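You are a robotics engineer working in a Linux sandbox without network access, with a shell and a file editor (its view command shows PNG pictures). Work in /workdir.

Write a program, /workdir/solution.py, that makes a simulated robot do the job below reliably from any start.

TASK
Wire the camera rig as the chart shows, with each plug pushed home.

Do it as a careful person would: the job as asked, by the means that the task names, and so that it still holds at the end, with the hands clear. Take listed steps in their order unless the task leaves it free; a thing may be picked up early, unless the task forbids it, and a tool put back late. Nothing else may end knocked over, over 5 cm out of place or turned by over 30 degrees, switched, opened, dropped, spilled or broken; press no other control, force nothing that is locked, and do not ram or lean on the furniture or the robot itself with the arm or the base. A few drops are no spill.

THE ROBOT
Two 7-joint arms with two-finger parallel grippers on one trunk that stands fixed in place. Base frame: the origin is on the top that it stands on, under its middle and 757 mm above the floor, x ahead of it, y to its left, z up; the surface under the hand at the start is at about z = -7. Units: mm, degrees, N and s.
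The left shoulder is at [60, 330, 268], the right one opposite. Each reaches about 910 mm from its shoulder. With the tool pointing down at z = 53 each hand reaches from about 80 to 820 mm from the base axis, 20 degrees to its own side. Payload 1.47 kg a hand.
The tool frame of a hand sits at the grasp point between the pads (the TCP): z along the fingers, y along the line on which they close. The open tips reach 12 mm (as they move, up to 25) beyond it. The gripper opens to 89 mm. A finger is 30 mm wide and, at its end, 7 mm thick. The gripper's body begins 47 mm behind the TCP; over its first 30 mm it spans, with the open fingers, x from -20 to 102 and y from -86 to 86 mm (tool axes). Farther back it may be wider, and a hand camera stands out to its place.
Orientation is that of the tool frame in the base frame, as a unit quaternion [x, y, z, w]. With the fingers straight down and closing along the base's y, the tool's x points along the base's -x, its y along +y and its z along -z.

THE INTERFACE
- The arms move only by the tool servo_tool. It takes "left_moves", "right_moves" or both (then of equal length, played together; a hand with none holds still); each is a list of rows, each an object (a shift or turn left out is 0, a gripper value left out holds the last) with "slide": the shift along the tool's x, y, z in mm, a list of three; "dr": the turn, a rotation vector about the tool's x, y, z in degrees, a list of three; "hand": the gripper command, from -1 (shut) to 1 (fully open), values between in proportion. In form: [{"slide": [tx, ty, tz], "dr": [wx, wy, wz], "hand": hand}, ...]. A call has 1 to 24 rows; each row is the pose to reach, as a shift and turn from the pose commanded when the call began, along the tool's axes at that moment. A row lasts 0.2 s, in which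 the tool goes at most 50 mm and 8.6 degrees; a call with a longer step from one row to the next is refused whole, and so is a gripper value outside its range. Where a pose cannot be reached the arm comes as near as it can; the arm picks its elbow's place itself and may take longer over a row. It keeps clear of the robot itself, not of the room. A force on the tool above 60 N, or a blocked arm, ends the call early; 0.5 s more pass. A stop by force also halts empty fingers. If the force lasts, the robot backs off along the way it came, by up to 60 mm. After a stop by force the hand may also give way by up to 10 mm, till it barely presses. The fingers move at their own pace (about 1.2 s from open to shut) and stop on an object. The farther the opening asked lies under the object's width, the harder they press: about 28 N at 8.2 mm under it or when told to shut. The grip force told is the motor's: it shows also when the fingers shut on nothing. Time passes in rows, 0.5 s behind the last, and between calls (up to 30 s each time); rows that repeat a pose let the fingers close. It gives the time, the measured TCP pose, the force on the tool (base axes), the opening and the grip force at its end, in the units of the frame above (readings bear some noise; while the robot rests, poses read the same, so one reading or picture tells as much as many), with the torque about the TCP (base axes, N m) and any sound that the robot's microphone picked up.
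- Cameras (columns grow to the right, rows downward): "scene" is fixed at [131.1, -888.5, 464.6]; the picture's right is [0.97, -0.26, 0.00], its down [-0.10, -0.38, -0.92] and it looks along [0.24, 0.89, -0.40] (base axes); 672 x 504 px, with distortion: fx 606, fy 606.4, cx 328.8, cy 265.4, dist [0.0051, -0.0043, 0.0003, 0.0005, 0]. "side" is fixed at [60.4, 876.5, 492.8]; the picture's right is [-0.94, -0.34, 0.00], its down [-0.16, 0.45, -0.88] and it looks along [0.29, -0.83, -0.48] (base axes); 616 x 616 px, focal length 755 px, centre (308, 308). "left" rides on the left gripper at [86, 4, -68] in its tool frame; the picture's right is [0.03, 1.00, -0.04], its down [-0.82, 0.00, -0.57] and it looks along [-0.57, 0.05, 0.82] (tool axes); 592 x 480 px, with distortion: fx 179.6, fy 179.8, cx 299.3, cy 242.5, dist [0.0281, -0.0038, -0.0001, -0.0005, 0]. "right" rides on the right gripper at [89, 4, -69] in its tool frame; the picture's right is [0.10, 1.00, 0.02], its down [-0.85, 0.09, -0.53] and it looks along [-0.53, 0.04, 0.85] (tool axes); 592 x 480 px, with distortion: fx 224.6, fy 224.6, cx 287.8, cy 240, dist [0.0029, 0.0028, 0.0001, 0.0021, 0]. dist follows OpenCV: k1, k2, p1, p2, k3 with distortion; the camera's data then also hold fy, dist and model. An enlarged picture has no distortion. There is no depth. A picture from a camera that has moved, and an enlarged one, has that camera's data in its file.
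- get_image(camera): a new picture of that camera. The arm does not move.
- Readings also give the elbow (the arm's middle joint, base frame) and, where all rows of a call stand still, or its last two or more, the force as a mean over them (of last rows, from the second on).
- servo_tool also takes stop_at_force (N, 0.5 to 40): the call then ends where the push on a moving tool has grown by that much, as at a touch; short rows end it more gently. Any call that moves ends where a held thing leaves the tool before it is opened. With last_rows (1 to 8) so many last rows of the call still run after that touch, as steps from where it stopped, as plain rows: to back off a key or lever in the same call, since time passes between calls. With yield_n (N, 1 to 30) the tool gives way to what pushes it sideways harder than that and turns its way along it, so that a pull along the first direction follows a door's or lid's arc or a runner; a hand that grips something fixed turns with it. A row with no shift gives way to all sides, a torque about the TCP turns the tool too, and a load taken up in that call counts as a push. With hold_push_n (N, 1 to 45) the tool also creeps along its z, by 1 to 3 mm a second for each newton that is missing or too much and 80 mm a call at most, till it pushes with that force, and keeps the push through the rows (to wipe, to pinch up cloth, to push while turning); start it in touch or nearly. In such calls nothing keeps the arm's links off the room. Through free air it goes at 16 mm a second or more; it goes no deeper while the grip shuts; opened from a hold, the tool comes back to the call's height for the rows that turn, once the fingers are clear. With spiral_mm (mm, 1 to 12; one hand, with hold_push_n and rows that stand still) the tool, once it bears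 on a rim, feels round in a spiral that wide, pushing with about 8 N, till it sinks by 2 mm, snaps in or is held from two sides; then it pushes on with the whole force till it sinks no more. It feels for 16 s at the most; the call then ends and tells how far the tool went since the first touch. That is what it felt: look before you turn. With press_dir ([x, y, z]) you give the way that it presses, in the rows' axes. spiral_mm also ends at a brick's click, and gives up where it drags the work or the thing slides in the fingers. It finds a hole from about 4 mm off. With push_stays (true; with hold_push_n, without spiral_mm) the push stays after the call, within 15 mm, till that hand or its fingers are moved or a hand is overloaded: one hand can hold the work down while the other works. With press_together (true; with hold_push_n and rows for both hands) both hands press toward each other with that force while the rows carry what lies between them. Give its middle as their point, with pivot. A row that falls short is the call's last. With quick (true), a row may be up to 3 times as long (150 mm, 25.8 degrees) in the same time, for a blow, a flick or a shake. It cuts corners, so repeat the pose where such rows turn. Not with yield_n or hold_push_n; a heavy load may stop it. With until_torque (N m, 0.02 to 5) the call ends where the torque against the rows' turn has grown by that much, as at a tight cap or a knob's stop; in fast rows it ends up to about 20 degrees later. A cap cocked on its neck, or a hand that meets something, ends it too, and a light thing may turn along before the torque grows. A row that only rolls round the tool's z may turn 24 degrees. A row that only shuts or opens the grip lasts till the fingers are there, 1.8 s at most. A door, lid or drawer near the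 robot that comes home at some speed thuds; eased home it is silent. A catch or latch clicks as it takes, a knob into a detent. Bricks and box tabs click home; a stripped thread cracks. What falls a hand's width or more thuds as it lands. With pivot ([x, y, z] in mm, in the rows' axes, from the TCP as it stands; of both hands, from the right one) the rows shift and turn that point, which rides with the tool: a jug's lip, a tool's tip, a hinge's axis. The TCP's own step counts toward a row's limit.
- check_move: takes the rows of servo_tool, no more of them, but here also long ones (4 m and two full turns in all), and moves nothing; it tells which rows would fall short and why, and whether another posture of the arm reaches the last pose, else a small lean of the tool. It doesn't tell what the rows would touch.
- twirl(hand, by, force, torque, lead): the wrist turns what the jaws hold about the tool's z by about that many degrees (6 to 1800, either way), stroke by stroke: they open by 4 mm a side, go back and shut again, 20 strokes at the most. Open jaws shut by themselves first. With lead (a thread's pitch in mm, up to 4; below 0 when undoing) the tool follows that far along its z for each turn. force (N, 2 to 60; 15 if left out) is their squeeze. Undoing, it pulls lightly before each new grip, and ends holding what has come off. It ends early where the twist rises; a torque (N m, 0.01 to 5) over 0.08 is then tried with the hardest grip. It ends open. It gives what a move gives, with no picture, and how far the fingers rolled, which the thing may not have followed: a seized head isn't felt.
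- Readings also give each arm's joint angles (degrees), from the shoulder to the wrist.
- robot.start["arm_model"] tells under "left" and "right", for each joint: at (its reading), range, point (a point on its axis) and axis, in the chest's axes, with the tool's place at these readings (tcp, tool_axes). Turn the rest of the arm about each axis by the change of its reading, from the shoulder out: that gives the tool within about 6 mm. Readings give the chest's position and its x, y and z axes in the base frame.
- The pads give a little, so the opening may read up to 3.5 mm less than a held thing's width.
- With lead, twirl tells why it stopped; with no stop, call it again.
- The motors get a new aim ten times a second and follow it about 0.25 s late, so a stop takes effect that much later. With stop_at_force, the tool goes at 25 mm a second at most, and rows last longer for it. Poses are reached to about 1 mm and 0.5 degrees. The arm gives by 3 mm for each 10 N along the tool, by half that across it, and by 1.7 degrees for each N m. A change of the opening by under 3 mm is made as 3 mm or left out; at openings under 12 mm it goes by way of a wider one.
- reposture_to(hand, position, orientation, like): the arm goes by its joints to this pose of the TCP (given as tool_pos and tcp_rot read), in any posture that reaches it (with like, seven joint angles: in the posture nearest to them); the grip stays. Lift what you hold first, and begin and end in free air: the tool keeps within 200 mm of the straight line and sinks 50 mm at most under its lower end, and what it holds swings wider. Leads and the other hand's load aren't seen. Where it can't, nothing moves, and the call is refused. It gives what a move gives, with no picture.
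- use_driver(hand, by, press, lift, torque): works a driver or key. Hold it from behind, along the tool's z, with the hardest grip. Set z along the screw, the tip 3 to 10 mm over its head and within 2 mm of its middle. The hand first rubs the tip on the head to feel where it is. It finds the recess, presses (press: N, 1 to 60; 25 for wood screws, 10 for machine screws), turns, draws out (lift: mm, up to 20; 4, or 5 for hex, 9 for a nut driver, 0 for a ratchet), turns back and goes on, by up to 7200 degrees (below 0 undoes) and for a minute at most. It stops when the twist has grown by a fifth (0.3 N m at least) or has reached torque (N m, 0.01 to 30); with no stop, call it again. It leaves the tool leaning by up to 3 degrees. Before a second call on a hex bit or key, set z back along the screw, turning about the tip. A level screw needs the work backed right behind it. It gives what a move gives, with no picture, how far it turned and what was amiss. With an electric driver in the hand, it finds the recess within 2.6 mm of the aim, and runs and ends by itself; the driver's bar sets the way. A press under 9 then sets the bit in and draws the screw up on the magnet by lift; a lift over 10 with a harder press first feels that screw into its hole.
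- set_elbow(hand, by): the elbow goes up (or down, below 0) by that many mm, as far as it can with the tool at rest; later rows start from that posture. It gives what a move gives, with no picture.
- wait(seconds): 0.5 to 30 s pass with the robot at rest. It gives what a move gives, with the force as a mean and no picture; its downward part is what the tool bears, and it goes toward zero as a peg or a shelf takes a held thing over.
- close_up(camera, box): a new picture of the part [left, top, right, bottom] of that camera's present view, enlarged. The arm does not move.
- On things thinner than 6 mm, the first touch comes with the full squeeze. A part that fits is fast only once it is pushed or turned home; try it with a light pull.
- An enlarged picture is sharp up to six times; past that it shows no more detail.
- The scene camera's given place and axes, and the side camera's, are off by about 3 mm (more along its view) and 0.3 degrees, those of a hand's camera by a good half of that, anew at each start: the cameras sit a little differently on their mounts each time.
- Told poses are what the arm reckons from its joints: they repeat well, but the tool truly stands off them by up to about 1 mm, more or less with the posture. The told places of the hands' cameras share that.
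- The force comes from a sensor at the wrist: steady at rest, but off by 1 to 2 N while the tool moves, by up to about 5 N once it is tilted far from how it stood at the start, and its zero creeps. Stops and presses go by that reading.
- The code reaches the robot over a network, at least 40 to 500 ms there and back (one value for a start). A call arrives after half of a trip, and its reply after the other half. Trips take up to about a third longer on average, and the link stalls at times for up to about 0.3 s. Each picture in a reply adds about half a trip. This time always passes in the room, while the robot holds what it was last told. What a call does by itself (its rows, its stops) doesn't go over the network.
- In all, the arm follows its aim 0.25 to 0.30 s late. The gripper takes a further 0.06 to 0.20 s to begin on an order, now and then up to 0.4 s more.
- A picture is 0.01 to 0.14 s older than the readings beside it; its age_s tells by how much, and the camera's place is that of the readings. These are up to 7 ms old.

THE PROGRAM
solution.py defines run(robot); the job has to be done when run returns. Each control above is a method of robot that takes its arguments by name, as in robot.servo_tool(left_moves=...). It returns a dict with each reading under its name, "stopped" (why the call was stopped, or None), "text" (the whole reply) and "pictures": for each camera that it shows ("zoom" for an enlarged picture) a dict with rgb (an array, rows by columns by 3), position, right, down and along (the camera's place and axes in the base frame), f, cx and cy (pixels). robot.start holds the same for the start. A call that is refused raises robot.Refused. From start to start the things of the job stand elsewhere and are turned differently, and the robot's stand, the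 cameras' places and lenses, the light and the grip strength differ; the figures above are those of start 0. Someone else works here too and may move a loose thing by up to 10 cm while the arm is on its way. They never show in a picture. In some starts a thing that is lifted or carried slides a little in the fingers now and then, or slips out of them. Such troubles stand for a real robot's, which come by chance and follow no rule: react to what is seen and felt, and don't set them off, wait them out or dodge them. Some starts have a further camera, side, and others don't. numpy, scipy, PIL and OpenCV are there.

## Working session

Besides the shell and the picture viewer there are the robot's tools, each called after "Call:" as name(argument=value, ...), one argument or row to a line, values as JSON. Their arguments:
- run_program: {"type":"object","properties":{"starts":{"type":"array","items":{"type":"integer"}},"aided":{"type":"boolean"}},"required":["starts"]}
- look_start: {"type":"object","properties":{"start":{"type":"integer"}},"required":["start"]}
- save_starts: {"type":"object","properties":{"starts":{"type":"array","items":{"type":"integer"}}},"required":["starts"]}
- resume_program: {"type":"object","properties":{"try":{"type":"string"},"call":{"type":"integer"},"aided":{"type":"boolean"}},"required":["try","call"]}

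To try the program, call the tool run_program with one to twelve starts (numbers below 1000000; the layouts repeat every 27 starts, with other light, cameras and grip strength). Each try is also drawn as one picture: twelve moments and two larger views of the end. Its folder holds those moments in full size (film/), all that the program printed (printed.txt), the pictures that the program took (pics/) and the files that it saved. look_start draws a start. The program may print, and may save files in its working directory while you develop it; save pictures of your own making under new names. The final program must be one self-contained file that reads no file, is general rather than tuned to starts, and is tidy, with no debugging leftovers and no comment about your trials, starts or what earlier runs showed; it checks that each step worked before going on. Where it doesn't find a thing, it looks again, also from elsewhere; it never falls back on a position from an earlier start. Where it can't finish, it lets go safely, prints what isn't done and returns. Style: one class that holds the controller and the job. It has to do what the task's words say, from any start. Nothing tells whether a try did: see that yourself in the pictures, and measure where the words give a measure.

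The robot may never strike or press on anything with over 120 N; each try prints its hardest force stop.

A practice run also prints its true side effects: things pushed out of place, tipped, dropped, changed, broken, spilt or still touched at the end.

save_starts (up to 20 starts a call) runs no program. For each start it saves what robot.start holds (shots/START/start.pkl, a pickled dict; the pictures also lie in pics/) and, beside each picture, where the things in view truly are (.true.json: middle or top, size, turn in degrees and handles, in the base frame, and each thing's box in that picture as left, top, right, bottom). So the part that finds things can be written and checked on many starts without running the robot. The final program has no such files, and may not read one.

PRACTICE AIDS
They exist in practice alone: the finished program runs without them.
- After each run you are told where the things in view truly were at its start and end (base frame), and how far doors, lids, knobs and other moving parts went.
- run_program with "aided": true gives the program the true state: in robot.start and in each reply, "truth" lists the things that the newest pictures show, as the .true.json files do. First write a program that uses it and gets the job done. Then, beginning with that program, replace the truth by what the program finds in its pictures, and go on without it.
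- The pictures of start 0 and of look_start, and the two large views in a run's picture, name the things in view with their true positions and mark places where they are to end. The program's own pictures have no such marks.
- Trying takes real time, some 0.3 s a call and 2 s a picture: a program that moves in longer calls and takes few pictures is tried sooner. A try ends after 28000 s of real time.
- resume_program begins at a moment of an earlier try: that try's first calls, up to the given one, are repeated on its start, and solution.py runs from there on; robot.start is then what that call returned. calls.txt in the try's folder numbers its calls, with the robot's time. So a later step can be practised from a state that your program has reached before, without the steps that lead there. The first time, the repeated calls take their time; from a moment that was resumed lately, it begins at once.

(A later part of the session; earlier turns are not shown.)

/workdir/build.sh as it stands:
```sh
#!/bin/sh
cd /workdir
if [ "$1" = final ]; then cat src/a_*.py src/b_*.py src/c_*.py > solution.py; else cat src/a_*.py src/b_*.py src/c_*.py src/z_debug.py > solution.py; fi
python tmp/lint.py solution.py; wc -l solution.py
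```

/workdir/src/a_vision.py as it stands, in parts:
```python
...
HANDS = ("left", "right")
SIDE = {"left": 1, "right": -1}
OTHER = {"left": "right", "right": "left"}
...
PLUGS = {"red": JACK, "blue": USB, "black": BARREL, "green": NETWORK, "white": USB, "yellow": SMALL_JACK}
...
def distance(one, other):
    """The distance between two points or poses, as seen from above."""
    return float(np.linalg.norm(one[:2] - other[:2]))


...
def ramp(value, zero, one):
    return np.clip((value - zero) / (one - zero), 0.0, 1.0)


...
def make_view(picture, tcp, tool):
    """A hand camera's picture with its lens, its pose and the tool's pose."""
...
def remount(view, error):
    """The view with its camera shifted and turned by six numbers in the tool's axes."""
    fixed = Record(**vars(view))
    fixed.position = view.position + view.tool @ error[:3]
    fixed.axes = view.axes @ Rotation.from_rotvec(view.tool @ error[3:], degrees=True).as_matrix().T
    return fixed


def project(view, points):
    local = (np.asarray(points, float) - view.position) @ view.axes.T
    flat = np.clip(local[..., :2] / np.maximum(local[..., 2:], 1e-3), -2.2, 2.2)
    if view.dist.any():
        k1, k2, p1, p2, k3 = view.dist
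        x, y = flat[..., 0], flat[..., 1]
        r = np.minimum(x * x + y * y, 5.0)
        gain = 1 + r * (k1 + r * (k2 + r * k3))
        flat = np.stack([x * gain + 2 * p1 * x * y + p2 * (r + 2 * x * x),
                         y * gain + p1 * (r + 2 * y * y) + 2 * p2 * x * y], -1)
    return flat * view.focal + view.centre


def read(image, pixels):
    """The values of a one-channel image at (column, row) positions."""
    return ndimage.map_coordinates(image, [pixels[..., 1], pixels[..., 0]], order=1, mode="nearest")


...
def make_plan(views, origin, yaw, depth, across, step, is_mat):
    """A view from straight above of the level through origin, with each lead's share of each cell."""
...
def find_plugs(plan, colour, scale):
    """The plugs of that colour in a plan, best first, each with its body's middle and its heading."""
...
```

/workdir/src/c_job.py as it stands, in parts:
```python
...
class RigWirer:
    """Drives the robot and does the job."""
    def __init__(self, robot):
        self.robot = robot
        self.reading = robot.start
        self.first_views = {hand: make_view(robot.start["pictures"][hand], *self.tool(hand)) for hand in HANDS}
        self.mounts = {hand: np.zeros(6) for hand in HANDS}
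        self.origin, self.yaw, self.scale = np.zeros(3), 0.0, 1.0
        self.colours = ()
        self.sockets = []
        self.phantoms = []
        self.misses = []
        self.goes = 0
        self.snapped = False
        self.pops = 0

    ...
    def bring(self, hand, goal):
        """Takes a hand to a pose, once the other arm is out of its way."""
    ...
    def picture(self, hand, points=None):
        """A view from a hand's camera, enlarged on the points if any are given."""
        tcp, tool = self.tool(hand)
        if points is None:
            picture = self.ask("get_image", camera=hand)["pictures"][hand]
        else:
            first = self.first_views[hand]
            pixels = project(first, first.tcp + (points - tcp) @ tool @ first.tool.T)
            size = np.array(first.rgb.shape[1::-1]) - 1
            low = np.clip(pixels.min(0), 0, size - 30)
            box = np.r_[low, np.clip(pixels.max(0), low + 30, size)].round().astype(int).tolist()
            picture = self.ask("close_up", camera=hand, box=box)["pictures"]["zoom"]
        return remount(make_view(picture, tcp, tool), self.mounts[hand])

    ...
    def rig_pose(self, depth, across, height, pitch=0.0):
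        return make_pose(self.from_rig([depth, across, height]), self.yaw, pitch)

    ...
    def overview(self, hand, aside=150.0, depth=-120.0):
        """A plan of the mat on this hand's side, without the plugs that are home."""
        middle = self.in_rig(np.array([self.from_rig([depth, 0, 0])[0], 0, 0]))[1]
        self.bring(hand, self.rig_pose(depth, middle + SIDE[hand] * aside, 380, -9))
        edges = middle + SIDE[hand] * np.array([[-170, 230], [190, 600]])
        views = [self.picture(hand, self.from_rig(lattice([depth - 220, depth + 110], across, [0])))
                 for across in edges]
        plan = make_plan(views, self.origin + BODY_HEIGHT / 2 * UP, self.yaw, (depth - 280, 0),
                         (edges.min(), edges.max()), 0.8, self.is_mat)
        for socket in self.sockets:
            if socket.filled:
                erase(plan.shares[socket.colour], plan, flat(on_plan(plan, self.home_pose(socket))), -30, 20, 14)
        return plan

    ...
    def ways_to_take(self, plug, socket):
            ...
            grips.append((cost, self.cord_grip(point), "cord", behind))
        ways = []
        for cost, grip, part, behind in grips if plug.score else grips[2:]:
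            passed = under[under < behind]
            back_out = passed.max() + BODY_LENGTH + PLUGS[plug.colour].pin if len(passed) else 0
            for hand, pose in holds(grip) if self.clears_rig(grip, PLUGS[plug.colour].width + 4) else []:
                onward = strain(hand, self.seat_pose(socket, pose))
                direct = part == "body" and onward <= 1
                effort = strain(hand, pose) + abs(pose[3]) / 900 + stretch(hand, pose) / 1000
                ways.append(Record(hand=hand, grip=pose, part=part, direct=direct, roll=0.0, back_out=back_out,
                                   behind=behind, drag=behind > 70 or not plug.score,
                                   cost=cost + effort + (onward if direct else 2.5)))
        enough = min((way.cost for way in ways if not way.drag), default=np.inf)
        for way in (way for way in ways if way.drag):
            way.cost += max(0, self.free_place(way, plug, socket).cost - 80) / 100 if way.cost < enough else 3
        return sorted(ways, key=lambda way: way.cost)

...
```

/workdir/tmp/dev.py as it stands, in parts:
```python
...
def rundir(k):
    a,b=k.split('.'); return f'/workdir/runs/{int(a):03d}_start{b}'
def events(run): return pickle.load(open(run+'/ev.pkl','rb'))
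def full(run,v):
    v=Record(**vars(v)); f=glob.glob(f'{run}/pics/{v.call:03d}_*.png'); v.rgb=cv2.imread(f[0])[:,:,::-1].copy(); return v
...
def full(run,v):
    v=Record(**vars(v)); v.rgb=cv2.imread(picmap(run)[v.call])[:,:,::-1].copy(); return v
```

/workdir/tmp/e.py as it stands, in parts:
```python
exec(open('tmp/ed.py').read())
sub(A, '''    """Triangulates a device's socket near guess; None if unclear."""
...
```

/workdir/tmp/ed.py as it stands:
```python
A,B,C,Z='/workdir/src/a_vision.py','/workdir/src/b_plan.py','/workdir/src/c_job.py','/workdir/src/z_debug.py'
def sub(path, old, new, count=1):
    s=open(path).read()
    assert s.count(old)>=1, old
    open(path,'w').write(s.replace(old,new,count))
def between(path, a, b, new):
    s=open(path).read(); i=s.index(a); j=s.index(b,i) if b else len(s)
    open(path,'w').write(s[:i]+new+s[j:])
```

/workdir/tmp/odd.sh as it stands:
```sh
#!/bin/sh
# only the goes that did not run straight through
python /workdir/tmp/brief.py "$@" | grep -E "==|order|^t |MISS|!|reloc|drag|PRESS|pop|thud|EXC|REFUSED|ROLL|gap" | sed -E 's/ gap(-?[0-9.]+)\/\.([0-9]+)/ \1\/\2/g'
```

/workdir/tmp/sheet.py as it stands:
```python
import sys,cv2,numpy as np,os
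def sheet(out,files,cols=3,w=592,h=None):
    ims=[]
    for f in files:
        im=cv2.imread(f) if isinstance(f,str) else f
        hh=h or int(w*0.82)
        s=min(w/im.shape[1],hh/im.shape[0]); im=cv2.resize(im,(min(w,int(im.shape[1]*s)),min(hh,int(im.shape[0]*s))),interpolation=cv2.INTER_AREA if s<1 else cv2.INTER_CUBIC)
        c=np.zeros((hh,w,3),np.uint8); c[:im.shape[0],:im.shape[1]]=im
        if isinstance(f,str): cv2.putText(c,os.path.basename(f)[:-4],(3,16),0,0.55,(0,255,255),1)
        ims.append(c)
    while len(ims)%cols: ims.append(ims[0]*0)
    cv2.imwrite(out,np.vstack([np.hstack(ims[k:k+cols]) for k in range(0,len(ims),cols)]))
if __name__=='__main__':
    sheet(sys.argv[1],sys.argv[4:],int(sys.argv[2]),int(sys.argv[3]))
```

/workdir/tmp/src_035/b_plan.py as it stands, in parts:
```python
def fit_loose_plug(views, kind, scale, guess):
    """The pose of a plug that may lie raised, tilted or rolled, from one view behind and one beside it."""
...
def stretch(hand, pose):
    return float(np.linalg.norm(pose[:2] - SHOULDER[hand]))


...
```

View /workdir/tmp/a.png

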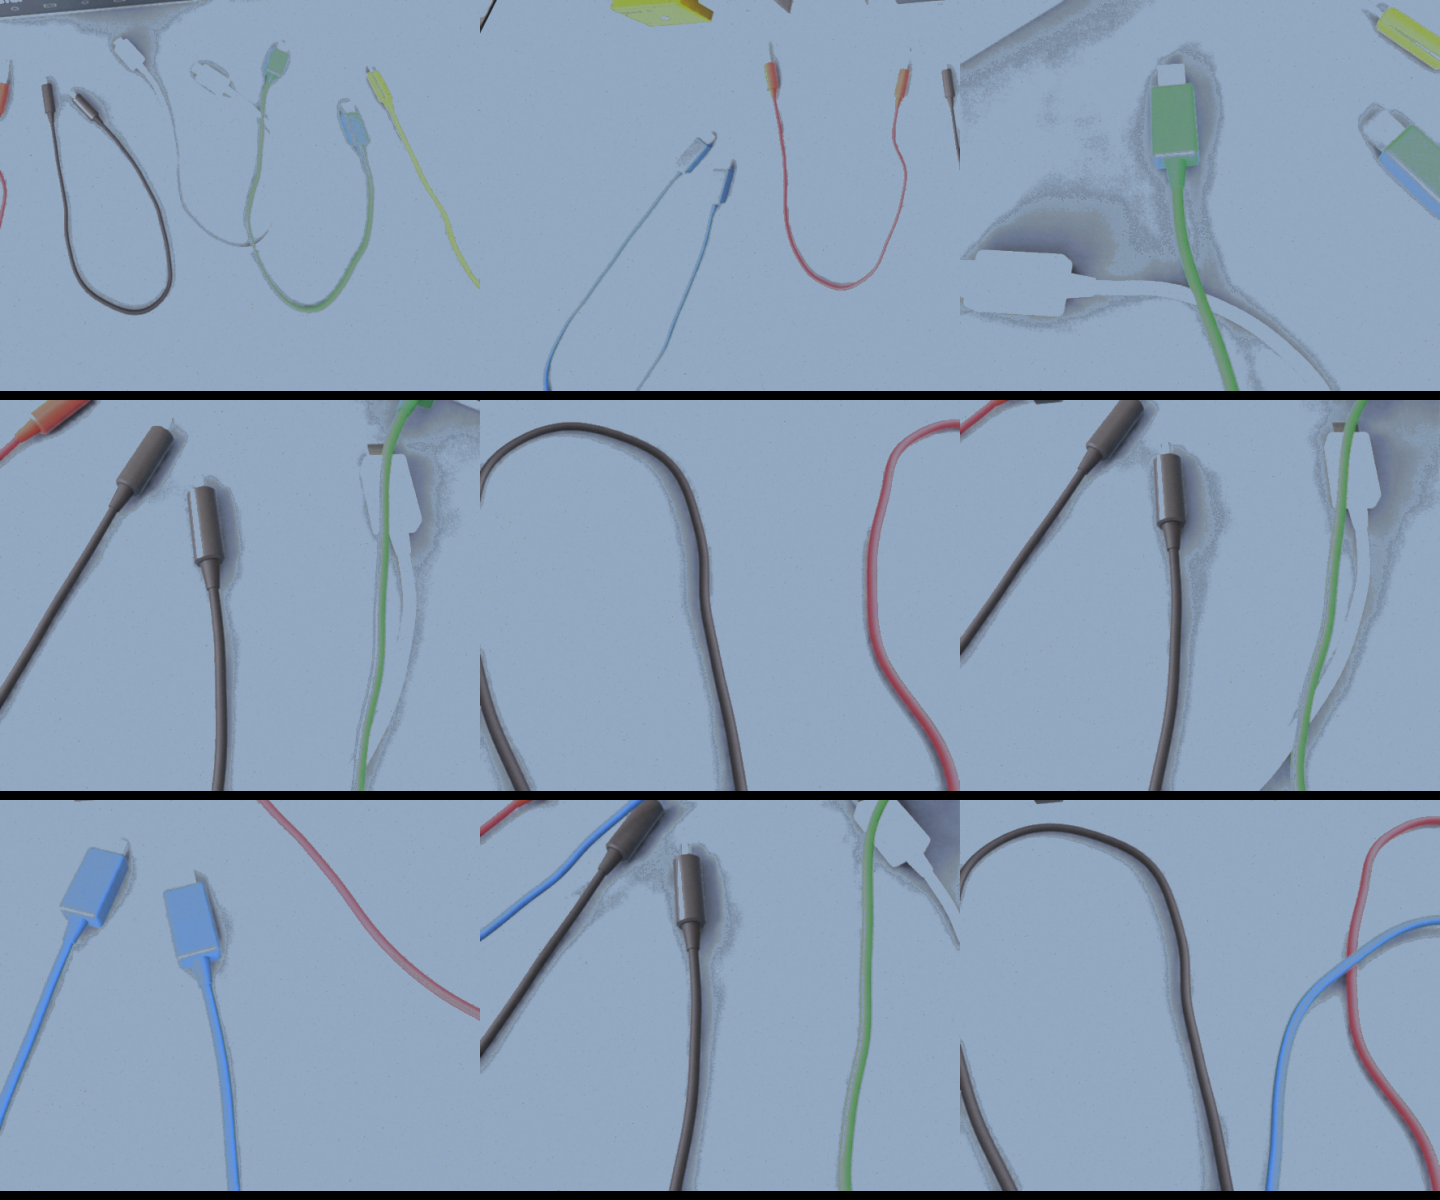

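```bash
cd /workdir && cp -r src tmp/src_036 && cat > tmp/e1.py <<'E'
exec(open('tmp/ed.py').read())
sub(A,'''def project(view, points):''','''def is_dazzled(view):
    return (view.rgb.min(-1) > 245).mean() > 0.45


def unclip(rgb):
    """An overexposed picture at half its brightness, with its clipped channels filled in as on a bluish mat."""
    r, g, b = np.moveaxis(rgb + 1.0, -1, 0)
    g = np.maximum(g, ramp(g, 220, 245) * r * 1.15)
    b = np.maximum(b, ramp(b, 235, 250) * g * np.clip(g / r, 1, 1.8))
    gain = 0.5 + 0.075 * ramp(rgb.min(-1, keepdims=True), 235.0, 250.0)
    return np.minimum(np.stack([r, g, b], -1) * gain, 255).astype(np.uint8)


def project(view, points):''')
sub(C,'''        self.mounts = {''','''        self.dazzled = [hand for hand in HANDS if is_dazzled(self.first_views[hand])]
        self.mounts = {''')
sub(C,'''        return remount(make_view(picture, tcp, tool), self.mounts[hand])''','''        view = remount(make_view(picture, tcp, tool), self.mounts[hand])
        if hand in self.dazzled:
            view.rgb = unclip(view.rgb)
        return view''')
sub(C,'''        self.bring(hand, self.rig_pose(depth, middle + SIDE[hand] * aside, 380, -9))
        edges = middle + SIDE[hand] * np.array([[-170, 230], [190, 600]])
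        views = [self.picture(hand, self''','''        camera = OTHER[hand] if self.dazzled == [hand] else hand
        self.bring(camera, self.rig_pose(depth, middle + SIDE[hand] * aside, 380, -9))
        edges = middle + SIDE[hand] * np.array([[-170, 230], [190, 600]])
        views = [self.picture(camera, self''')
sub(C,'''stretch(hand, pose) / 1000
''','''stretch(hand, pose) / 1000
                effort += (hand in self.dazzled) * (12 if plug.colour == "white" else 1.5)
''')
E
python tmp/e1.py; ./build.sh
```

```text
1712 solution.py
```

Call:
run_program(
  starts=[5151,5166,422],
)

```text
start 5151: the program ran to its end; ended at 1173 s after 521 calls; force stops 0; side effects: none; picture: runs/049_start5151/film.png
truly, at the start (base frame, mm): red lead middle [340.0, 314.0, -4.0]; red plug middle [488.0, 377.0, 0.0], turned -83.0 degrees; red plug middle [442.0, 229.0, 0.0], turned -111.0 degrees; blue lead middle [298.0, 507.0, -4.0]; blue plug middle [415.0, 456.0, 0.0], turned -136.0 degrees; blue plug middle [378.0, 428.0, 0.0], turned -105.0 degrees; black lead middle [293.0, 148.0, -4.0]; black plug middle [419.0, 182.0, 0.0], turned -94.0 degrees; black plug middle [400.0, 144.0, 0.0], turned -60.0 degrees; green lead middle [252.0, -36.0, -2.0]; green plug middle [307.0, -126.0, 0.0], turned -100.0 degrees; green plug middle [392.0, -78.0, 0.0], turned -134.0 degrees; white lead middle [309.0, 23.0, -4.0]; white plug middle [392.0, -1.0, 0.0], turned -53.0 degrees; white plug middle [444.0, 80.0, 0.0], turned -65.0 degrees; yellow lead middle [194.0, -217.0, -4.0]
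truly, at the end (base frame, mm): red lead middle [437.0, 356.0, 8.0]; red plug middle [564.0, 482.0, 25.0], turned -99.0 degrees; red plug middle [517.0, 197.0, 25.0], turned -99.0 degrees; blue lead middle [416.0, 297.0, 6.0]; blue plug middle [539.0, 390.0, 25.0], turned -99.0 degrees; blue plug middle [501.0, 159.0, 24.0], turned -99.0 degrees; black lead middle [395.0, 212.0, 11.0]; black plug middle [522.0, 295.0, 25.0], turned -96.0 degrees; black plug middle [495.0, 119.0, 25.0], turned -99.0 degrees; green lead middle [361.0, 6.0, 7.0]; green plug middle [460.0, -99.0, 25.0], turned -99.0 degrees; green plug middle [490.0, 78.0, 25.0], turned -98.0 degrees; white lead middle [360.0, -53.0, 8.0]; white plug middle [444.0, -192.0, 25.0], turned -101.0 degrees; white plug middle [482.0, 38.0, 25.0], turned -99.0 degrees; yellow lead middle [358.0, -124.0, 10.0]
All twelve plugs are home.

start 5166: the program ran to its end; ended at 949 s after 491 calls; force stops 0; side effects: none; picture: runs/049_start5166/film.png
truly, at the start (base frame, mm): red lead middle [305.0, 376.0, 3.0]; red plug middle [427.0, 344.0, 5.0], turned -124.0 degrees; red plug middle [413.0, 287.0, 5.0], turned -123.0 degrees; blue lead middle [270.0, 411.0, 1.0]; blue plug middle [348.0, 513.0, 4.0], turned -58.0 degrees; blue plug middle [395.0, 439.0, 4.0], turned -58.0 degrees; black lead middle [314.0, 154.0, 1.0]; black plug middle [432.0, 204.0, 5.0], turned -87.0 degrees; black plug middle [437.0, 116.0, 5.0], turned -87.0 degrees; green lead middle [213.0, -22.0, 1.0]; green plug middle [328.0, -31.0, 4.0], turned -83.0 degrees; green plug middle [340.0, 4.0, 4.0], turned -87.0 degrees; white lead middle [306.0, 142.0, 2.0]; white plug middle [392.0, 36.0, 4.0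], turned -129.0 degrees; white plug middle [443.0, 174.0, 4.0], turned -98.0 degrees; yellow lead middle [256.0, -301.0, 1.0]
truly, at the end (base frame, mm): red lead middle [372.0, 338.0, 14.0]; red plug middle [478.0, 480.0, 31.0], turned -90.0 degrees; red plug middle [476.0, 194.0, 31.0], turned -90.0 degrees; blue lead middle [359.0, 268.0, 15.0]; blue plug middle [467.0, 385.0, 31.0], turned -90.0 degrees; blue plug middle [466.0, 152.0, 31.0], turned -91.0 degrees; black lead middle [352.0, 203.0, 11.0]; black plug middle [466.0, 290.0, 30.0], turned -89.0 degrees; black plug middle [466.0, 111.0, 30.0], turned -91.0 degrees; green lead middle [351.0, -24.0, 12.0]; green plug middle [466.0, -110.0, 31.0], turned -90.0 degrees; green plug middle [467.0, 69.0, 31.0], turned -90.0 degrees; white lead middle [357.0, -90.0, 15.0]; white plug middle [463.0, -204.0, 31.0], turned -91.0 degrees; white plug middle [465.0, 28.0, 31.0], turned -90.0 degrees; yellow lead middle [368.0, -155.0, 14.0]
All twelve plugs are home.

start 422: the program ran to its end; ended at 1062 s after 542 calls; force stops 0; side effects: none; picture: runs/049_start422/film.png
truly, at the start (base frame, mm): red lead middle [256.0, 215.0, -6.0]; red plug middle [391.0, 237.0, -2.0], turned -110.0 degrees; red plug middle [377.0, 151.0, -2.0], turned -102.0 degrees; blue lead middle [275.0, 331.0, -6.0]; blue plug middle [381.0, 380.0, -2.0], turned -50.0 degrees; blue plug middle [402.0, 308.0, -2.0], turned -90.0 degrees; black lead middle [320.0, -38.0, -5.0]; black plug middle [395.0, 78.0, -2.0], turned -54.0 degrees; black plug middle [451.0, -35.0, -2.0], turned -48.0 degrees; green lead middle [327.0, -166.0, -6.0]; green plug middle [417.0, -270.0, -2.0], turned -137.0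 degrees; green plug middle [419.0, -218.0, -2.0], turned -151.0 degrees; white lead middle [302.0, -49.0, -5.0]; white plug middle [423.0, -134.0, -2.0], turned -122.0 degrees; white plug middle [410.0, -34.0, -2.0], turned -106.0 degrees; yellow lead middle [257.0, -431.0, -6.0]
truly, at the end (base frame, mm): red lead middle [387.0, 230.0, 7.0]; red plug middle [500.0, 371.0, 24.0], turned -93.0 degrees; red plug middle [485.0, 88.0, 24.0], turned -93.0 degrees; blue lead middle [370.0, 167.0, 10.0]; blue plug middle [485.0, 276.0, 24.0], turned -93.0 degrees; blue plug middle [473.0, 46.0, 24.0], turned -93.0 degrees; black lead middle [361.0, 107.0, 6.0]; black plug middle [480.0, 181.0, 24.0], turned -92.0 degrees; black plug middle [471.0, 3.0, 24.0], turned -93.0 degrees; green lead middle [351.0, -127.0, 10.0]; green plug middle [461.0, -218.0, 24.0], turned -93.0 degrees; green plug middle [470.0, -40.0, 24.0], turned -91.0 degrees; white lead middle [352.0, -191.0, 7.0]; white plug middle [454.0, -312.0, 24.0], turned -93.0 degrees; white plug middle [466.0, -82.0, 25.0], turned -92.0 degrees; yellow lead middle [359.0, -260.0, 9.0]
All twelve plugs are home.
```

```bash
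cd /workdir && tmp/odd.sh runs/049* | sed -E 's/( -?[0-9.]+\/[0-9]+){7,}//' | cut -c1-150; cat > tmp/t73.py <<'E'
exec(open('/workdir/tmp/dev.py').read())
from multiprocessing import Pool
def ismat(rig):
    j=RigWirer.__new__(RigWirer); j.origin,j.yaw=rig.origin,rig.yaw; return j.is_mat
def job(a):
    k,level,mode=a
    run=rundir(k); E=events(run); out=[]
    # per-camera mat level by focal length of the mount: use overviews 0 (right) and 1 (left)
    ov=[e for e in E if e['tag']=='plan' and e['where']=='overview'][:2]
    cams=[((v.position-v.tcp)@v.tool, np.median(full(run,v).rgb.mean(-1))) for v in (e['views'][0] for e in ov)]
    def load(e):
        vs=[full(run,v) for v in e['views']]
        for v in vs:
            m=min(cams,key=lambda c:np.linalg.norm(c[0]-(v.position-v.tcp)@v.tool))[1]
            v.rgb=np.clip(v.rgb*(level/m),0,255).astype(np.uint8)
            if mode: v.rgb=unclip(v.rgb)
        return vs
    for e in ov:
        p0=make_plan([full(run,v) for v in e['views']],*e['args'],ismat(e['rig']))
        p1=make_plan(load(e),*e['args'],ismat(e['rig']))
        for c in PLUGS:
            got=find_plugs(p1,c,e['rig'].scale)
            for p in find_plugs(p0,c,e['rig'].scale):
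                if p.score>1.1: out.append(('ov',c,any(distance(p.pose,q.pose)<6 for q in got[:2])))
    for e in E:
        if e['tag']=='fit' and e['where']=='close_look' and e['fit'].seen>0.5:
            f=fit_loose_plug(load(e),e['kind'],e['scale'],e['guess'])
            out.append(('cl',e['colour'],f.seen>0.34 and distance(f.pose,e['fit'].pose)<3))
    return a,out
jobs=[(k,l,m) for l in (35,180,205,225,245,290) for m in (0,1) for k in ('45.5008','45.5054','45.5183') if not (m and l<100)]
R=Pool(4).map(job,jobs)
for l in (35,180,205,225,245,290):
    for m in (0,1):
        o=[x for a,out in R if a[1:]==(l,m) for x in out]
        if o: print(l,m,' | '.join(' '.join(f"{c[:3]} {sum(x[2] for x in o if x[:2]==(t,c))}/{sum(x[:2]==(t,c) for x in o)}" for c in PLUGS) for t in ('ov','cl')))
E
nproc; time python tmp/t73.py
```

```text
== runs/049_start422
< choose_order [black, green, blue, white, red, yellow]
100 gre(418,-219,-60) 1.34>LAN R-cord-reloc !reach
256 whi(412,-19,41) 1.33>USB 2 c.82 L231@-35 !grip MISS
274 whi(430,0,45) 1.29>USB 2 c.64 L214@-40 !grip MISS
292 whi(442,9,47) 1.07>USB 2 L146@0 R-cord-out-reloc !carry
316 whi(444,-36,3) 0.00>USB 2 R-cord-out-drag
396 red(392,244,4) 1.18>STOP BUT c.55 MISS
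403 red(393,244,4) 1.18>STOP BUT L17@0 L-cord-out-drag
488 yel(373,-411,-64) 1.27>LOAD CEL c.89 R H(0,1,-1).00 P(4,0,0) snap
t 1062 ])} real 1540 cpu 22
== runs/049_start5151
< choose_order [green, white, red, black, blue, yellow]
113 whi(467,75,50) 1.32>USB 2 R-cord-reloc
152 red(434,231,-20) 1.33>STOP c.64 MISS
161 red(480,375,7) 1.31>STOP BUT c.62 MISS
172 red(434,231,-21) 1.33>STOP c.65 L120@-35 !grip MISS
195 red(447,228,-21) 0.00>STOP R-cord-out-drag
243 red(320,280,-94) 1.34>STOP c.65 MISS
365 blu(421,374,-28) 1.07>USB 1 Lb-cord-out-reloc
432 yel(286,-275,-68) 1.32>LOAD CEL c.88 R H(1,1,0).93 snap
477 PRESS  [{name=USB 2 colour=white p !FORCE !push
t 1173 ])} real 1342 cpu 23
== runs/049_start5166
< choose_order [black, green, yellow, white, red, blue]
215 whi(395,32,-39) 1.22>CAMERA B L-cord-out-reloc
231 whi(368,144,60) 1.28>USB 2 c.72(z4,p-6,r-8) L134@-40 !grip MISS
342 red(406,292,-43) 1.27>STOP L1@0 Lb-cord-out-reloc
395 blu(397,440,29) 1.10>USB 1 c.74 MISS
402 blu(396,440,29) 1.12>USB 1 L-cord-out-drag
442 blu(310,429,78) 1.25>CAMERA A c.80 L8@0 L H(-2,2,-3).94 P(2,0,1) snap
t 949 ])} real 1308 cpu 21
2
35 0 red 7/7 blu 6/6 bla 11/11 gre 10/10 whi 12/12 yel 6/6 | red 6/6 blu 8/8 bla 6/6 gre 6/6 whi 6/6 yel 6/6
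180 0 red 7/7 blu 6/6 bla 11/11 gre 10/10 whi 12/12 yel 6/6 | red 6/6 blu 8/8 bla 6/6 gre 6/6 whi 6/6 yel 6/6
180 1 red 7/7 blu 6/6 bla 11/11 gre 10/10 whi 2/12 yel 6/6 | red 6/6 blu 8/8 bla 6/6 gre 6/6 whi 6/6 yel 6/6
205 0 red 7/7 blu 6/6 bla 11/11 gre 10/10 whi 11/12 yel 6/6 | red 6/6 blu 8/8 bla 6/6 gre 6/6 whi 6/6 yel 6/6
205 1 red 6/7 blu 5/6 bla 11/11 gre 10/10 whi 2/12 yel 6/6 | red 6/6 blu 8/8 bla 4/6 gre 6/6 whi 6/6 yel 6/6
225 0 red 7/7 blu 6/6 bla 11/11 gre 10/10 whi 9/12 yel 6/6 | red 6/6 blu 8/8 bla 6/6 gre 6/6 whi 6/6 yel 6/6
225 1 red 7/7 blu 6/6 bla 11/11 gre 10/10 whi 4/12 yel 6/6 | red 6/6 blu 8/8 bla 4/6 gre 5/6 whi 3/6 yel 5/6
245 0 red 6/7 blu 6/6 bla 11/11 gre 10/10 whi 2/12 yel 6/6 | red 6/6 blu 7/8 bla 6/6 gre 6/6 whi 5/6 yel 6/6
245 1 red 7/7 blu 6/6 bla 10/11 gre 10/10 whi 4/12 yel 6/6 | red 6/6 blu 8/8 bla 6/6 gre 5/6 whi 1/6 yel 4/6
290 0 red 4/7 blu 3/6 bla 5/11 gre 10/10 whi 0/12 yel 6/6 | red 6/6 blu 7/8 bla 3/6 gre 3/6 whi 1/6 yel 6/6
290 1 red 7/7 blu 6/6 bla 10/11 gre 10/10 whi 0/12 yel 6/6 | red 5/6 blu 8/8 bla 5/6 gre 4/6 whi 0/6 yel 4/6
real	2m57.138s
user	5m34.600s
sys	0m6.561s
```

```bash
cd /workdir && cat > tmp/e1.py <<'E'
exec(open('tmp/ed.py').read())
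sub(A,'''def is_dazzled(view):
''','''def is_dazzled(view):
    """Whether a camera is so overexposed that the mat shows as white as the white lead."""
''')
E
python tmp/e1.py; ./build.sh final; diff <(cat tmp/src_035/[a-c]_*.py) solution.py; awk 'length>120' solution.py; rm -rf tmp/src_050; cp -r src tmp/src_050; df -h /workdir | tail -1
```

```text
1614 solution.py
87a88,94
> def rocked(pose, pivot, pitch):
>     """The pose with its nose turned up by pitch, round a point."""
>     arm = (pose[:3] - pivot) @ turn(*pose[3:])
>     tilt = pose[3:] + [0, pitch, 0]
>     return make_pose(pivot + turn(*tilt) @ arm, *tilt)
> 
> 
157a165,178
> def is_dazzled(view):
>     """Whether a camera is so overexposed that the mat shows as white as the white lead."""
>     return (view.rgb.min(-1) > 245).mean() > 0.45
> 
> 
> def unclip(rgb):
>     """An overexposed picture at half its brightness, with its clipped channels filled in as on a bluish mat."""
>     r, g, b = np.moveaxis(rgb + 1.0, -1, 0)
>     g = np.maximum(g, ramp(g, 220, 245) * r * 1.15)
>     b = np.maximum(b, ramp(b, 235, 250) * g * np.clip(g / r, 1, 1.8))
>     gain = 0.5 + 0.075 * ramp(rgb.min(-1, keepdims=True), 235.0, 250.0)
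>     return np.minimum(np.stack([r, g, b], -1) * gain, 255).astype(np.uint8)
> 
> 
783a805
>         self.dazzled = [hand for hand in HANDS if is_dazzled(self.first_views[hand])]
811a834,838
>     def torque(self, hand, point):
>         """The torque on the tool about a point, in N m and in the rig's axes."""
>         arm = (self.pose(hand)[:3] - point) @ turn(self.yaw) / 1000
>         return np.array(self.reading[f"{hand}_moment"]) @ turn(self.yaw) + np.cross(arm, self.force(hand))
> 
945c972,975
<         return remount(make_view(picture, tcp, tool), self.mounts[hand])
---
>         view = remount(make_view(picture, tcp, tool), self.mounts[hand])
>         if hand in self.dazzled:
>             view.rgb = unclip(view.rgb)
>         return view
1029c1059,1060
<         self.bring(hand, self.rig_pose(depth, middle + SIDE[hand] * aside, 380, -9))
---
>         camera = OTHER[hand] if self.dazzled == [hand] else hand
>         self.bring(camera, self.rig_pose(depth, middle + SIDE[hand] * aside, 380, -9))
1031c1062
<         views = [self.picture(hand, self.from_rig(lattice([depth - 220, depth + 110], across, [0])))
---
>         views = [self.picture(camera, self.from_rig(lattice([depth - 220, depth + 110], across, [0])))
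1219a1251
>                 effort += (hand in self.dazzled) * (12 if plug.colour == "white" else 1.5)
1395,1396c1427,1431
<         """Pushes along a pose's line, giving way sideways, till the plug snaps; rest is the free hand's force."""
<         axes = turn(self.yaw)
---
>         """Pushes along a pose's line till the plug snaps; rest is the free hand's force.
> 
>         The hand gives way sideways, and tilts with a plug that is cocked in its socket.
>         """
>         axes, pitch = turn(self.yaw), line[4]
1402a1438,1440
>             cocked = -self.torque(hand, socket.place)[1]
>             rock = 1.5 * np.sign(cocked) * ramp(abs(cocked), 0.1, 0.3) * ramp(-force[0], 7, 13)
>             rock = np.clip(line[4] + rock, max(pitch - 5, -6), pitch + 8) - line[4]
1404,1405c1442,1444
<             step = np.clip(force * [0, 0.15, 0.3], -2, 2) + [ahead, 0, 0]
<             self.move(hand, make_pose(pose[:3] + axes @ step, *line[3:]))
---
>             step = np.clip(force * [0, 0.15, 0.3], -2, 2) + [max(0, ahead - abs(rock)), 0, 0]
>             self.move(hand, rocked(make_pose(pose[:3] + axes @ step, *line[3:]), socket.place, rock))
>             line = rocked(line, socket.place, rock)
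/dev/vda        252G   13G   69G  16% /
```

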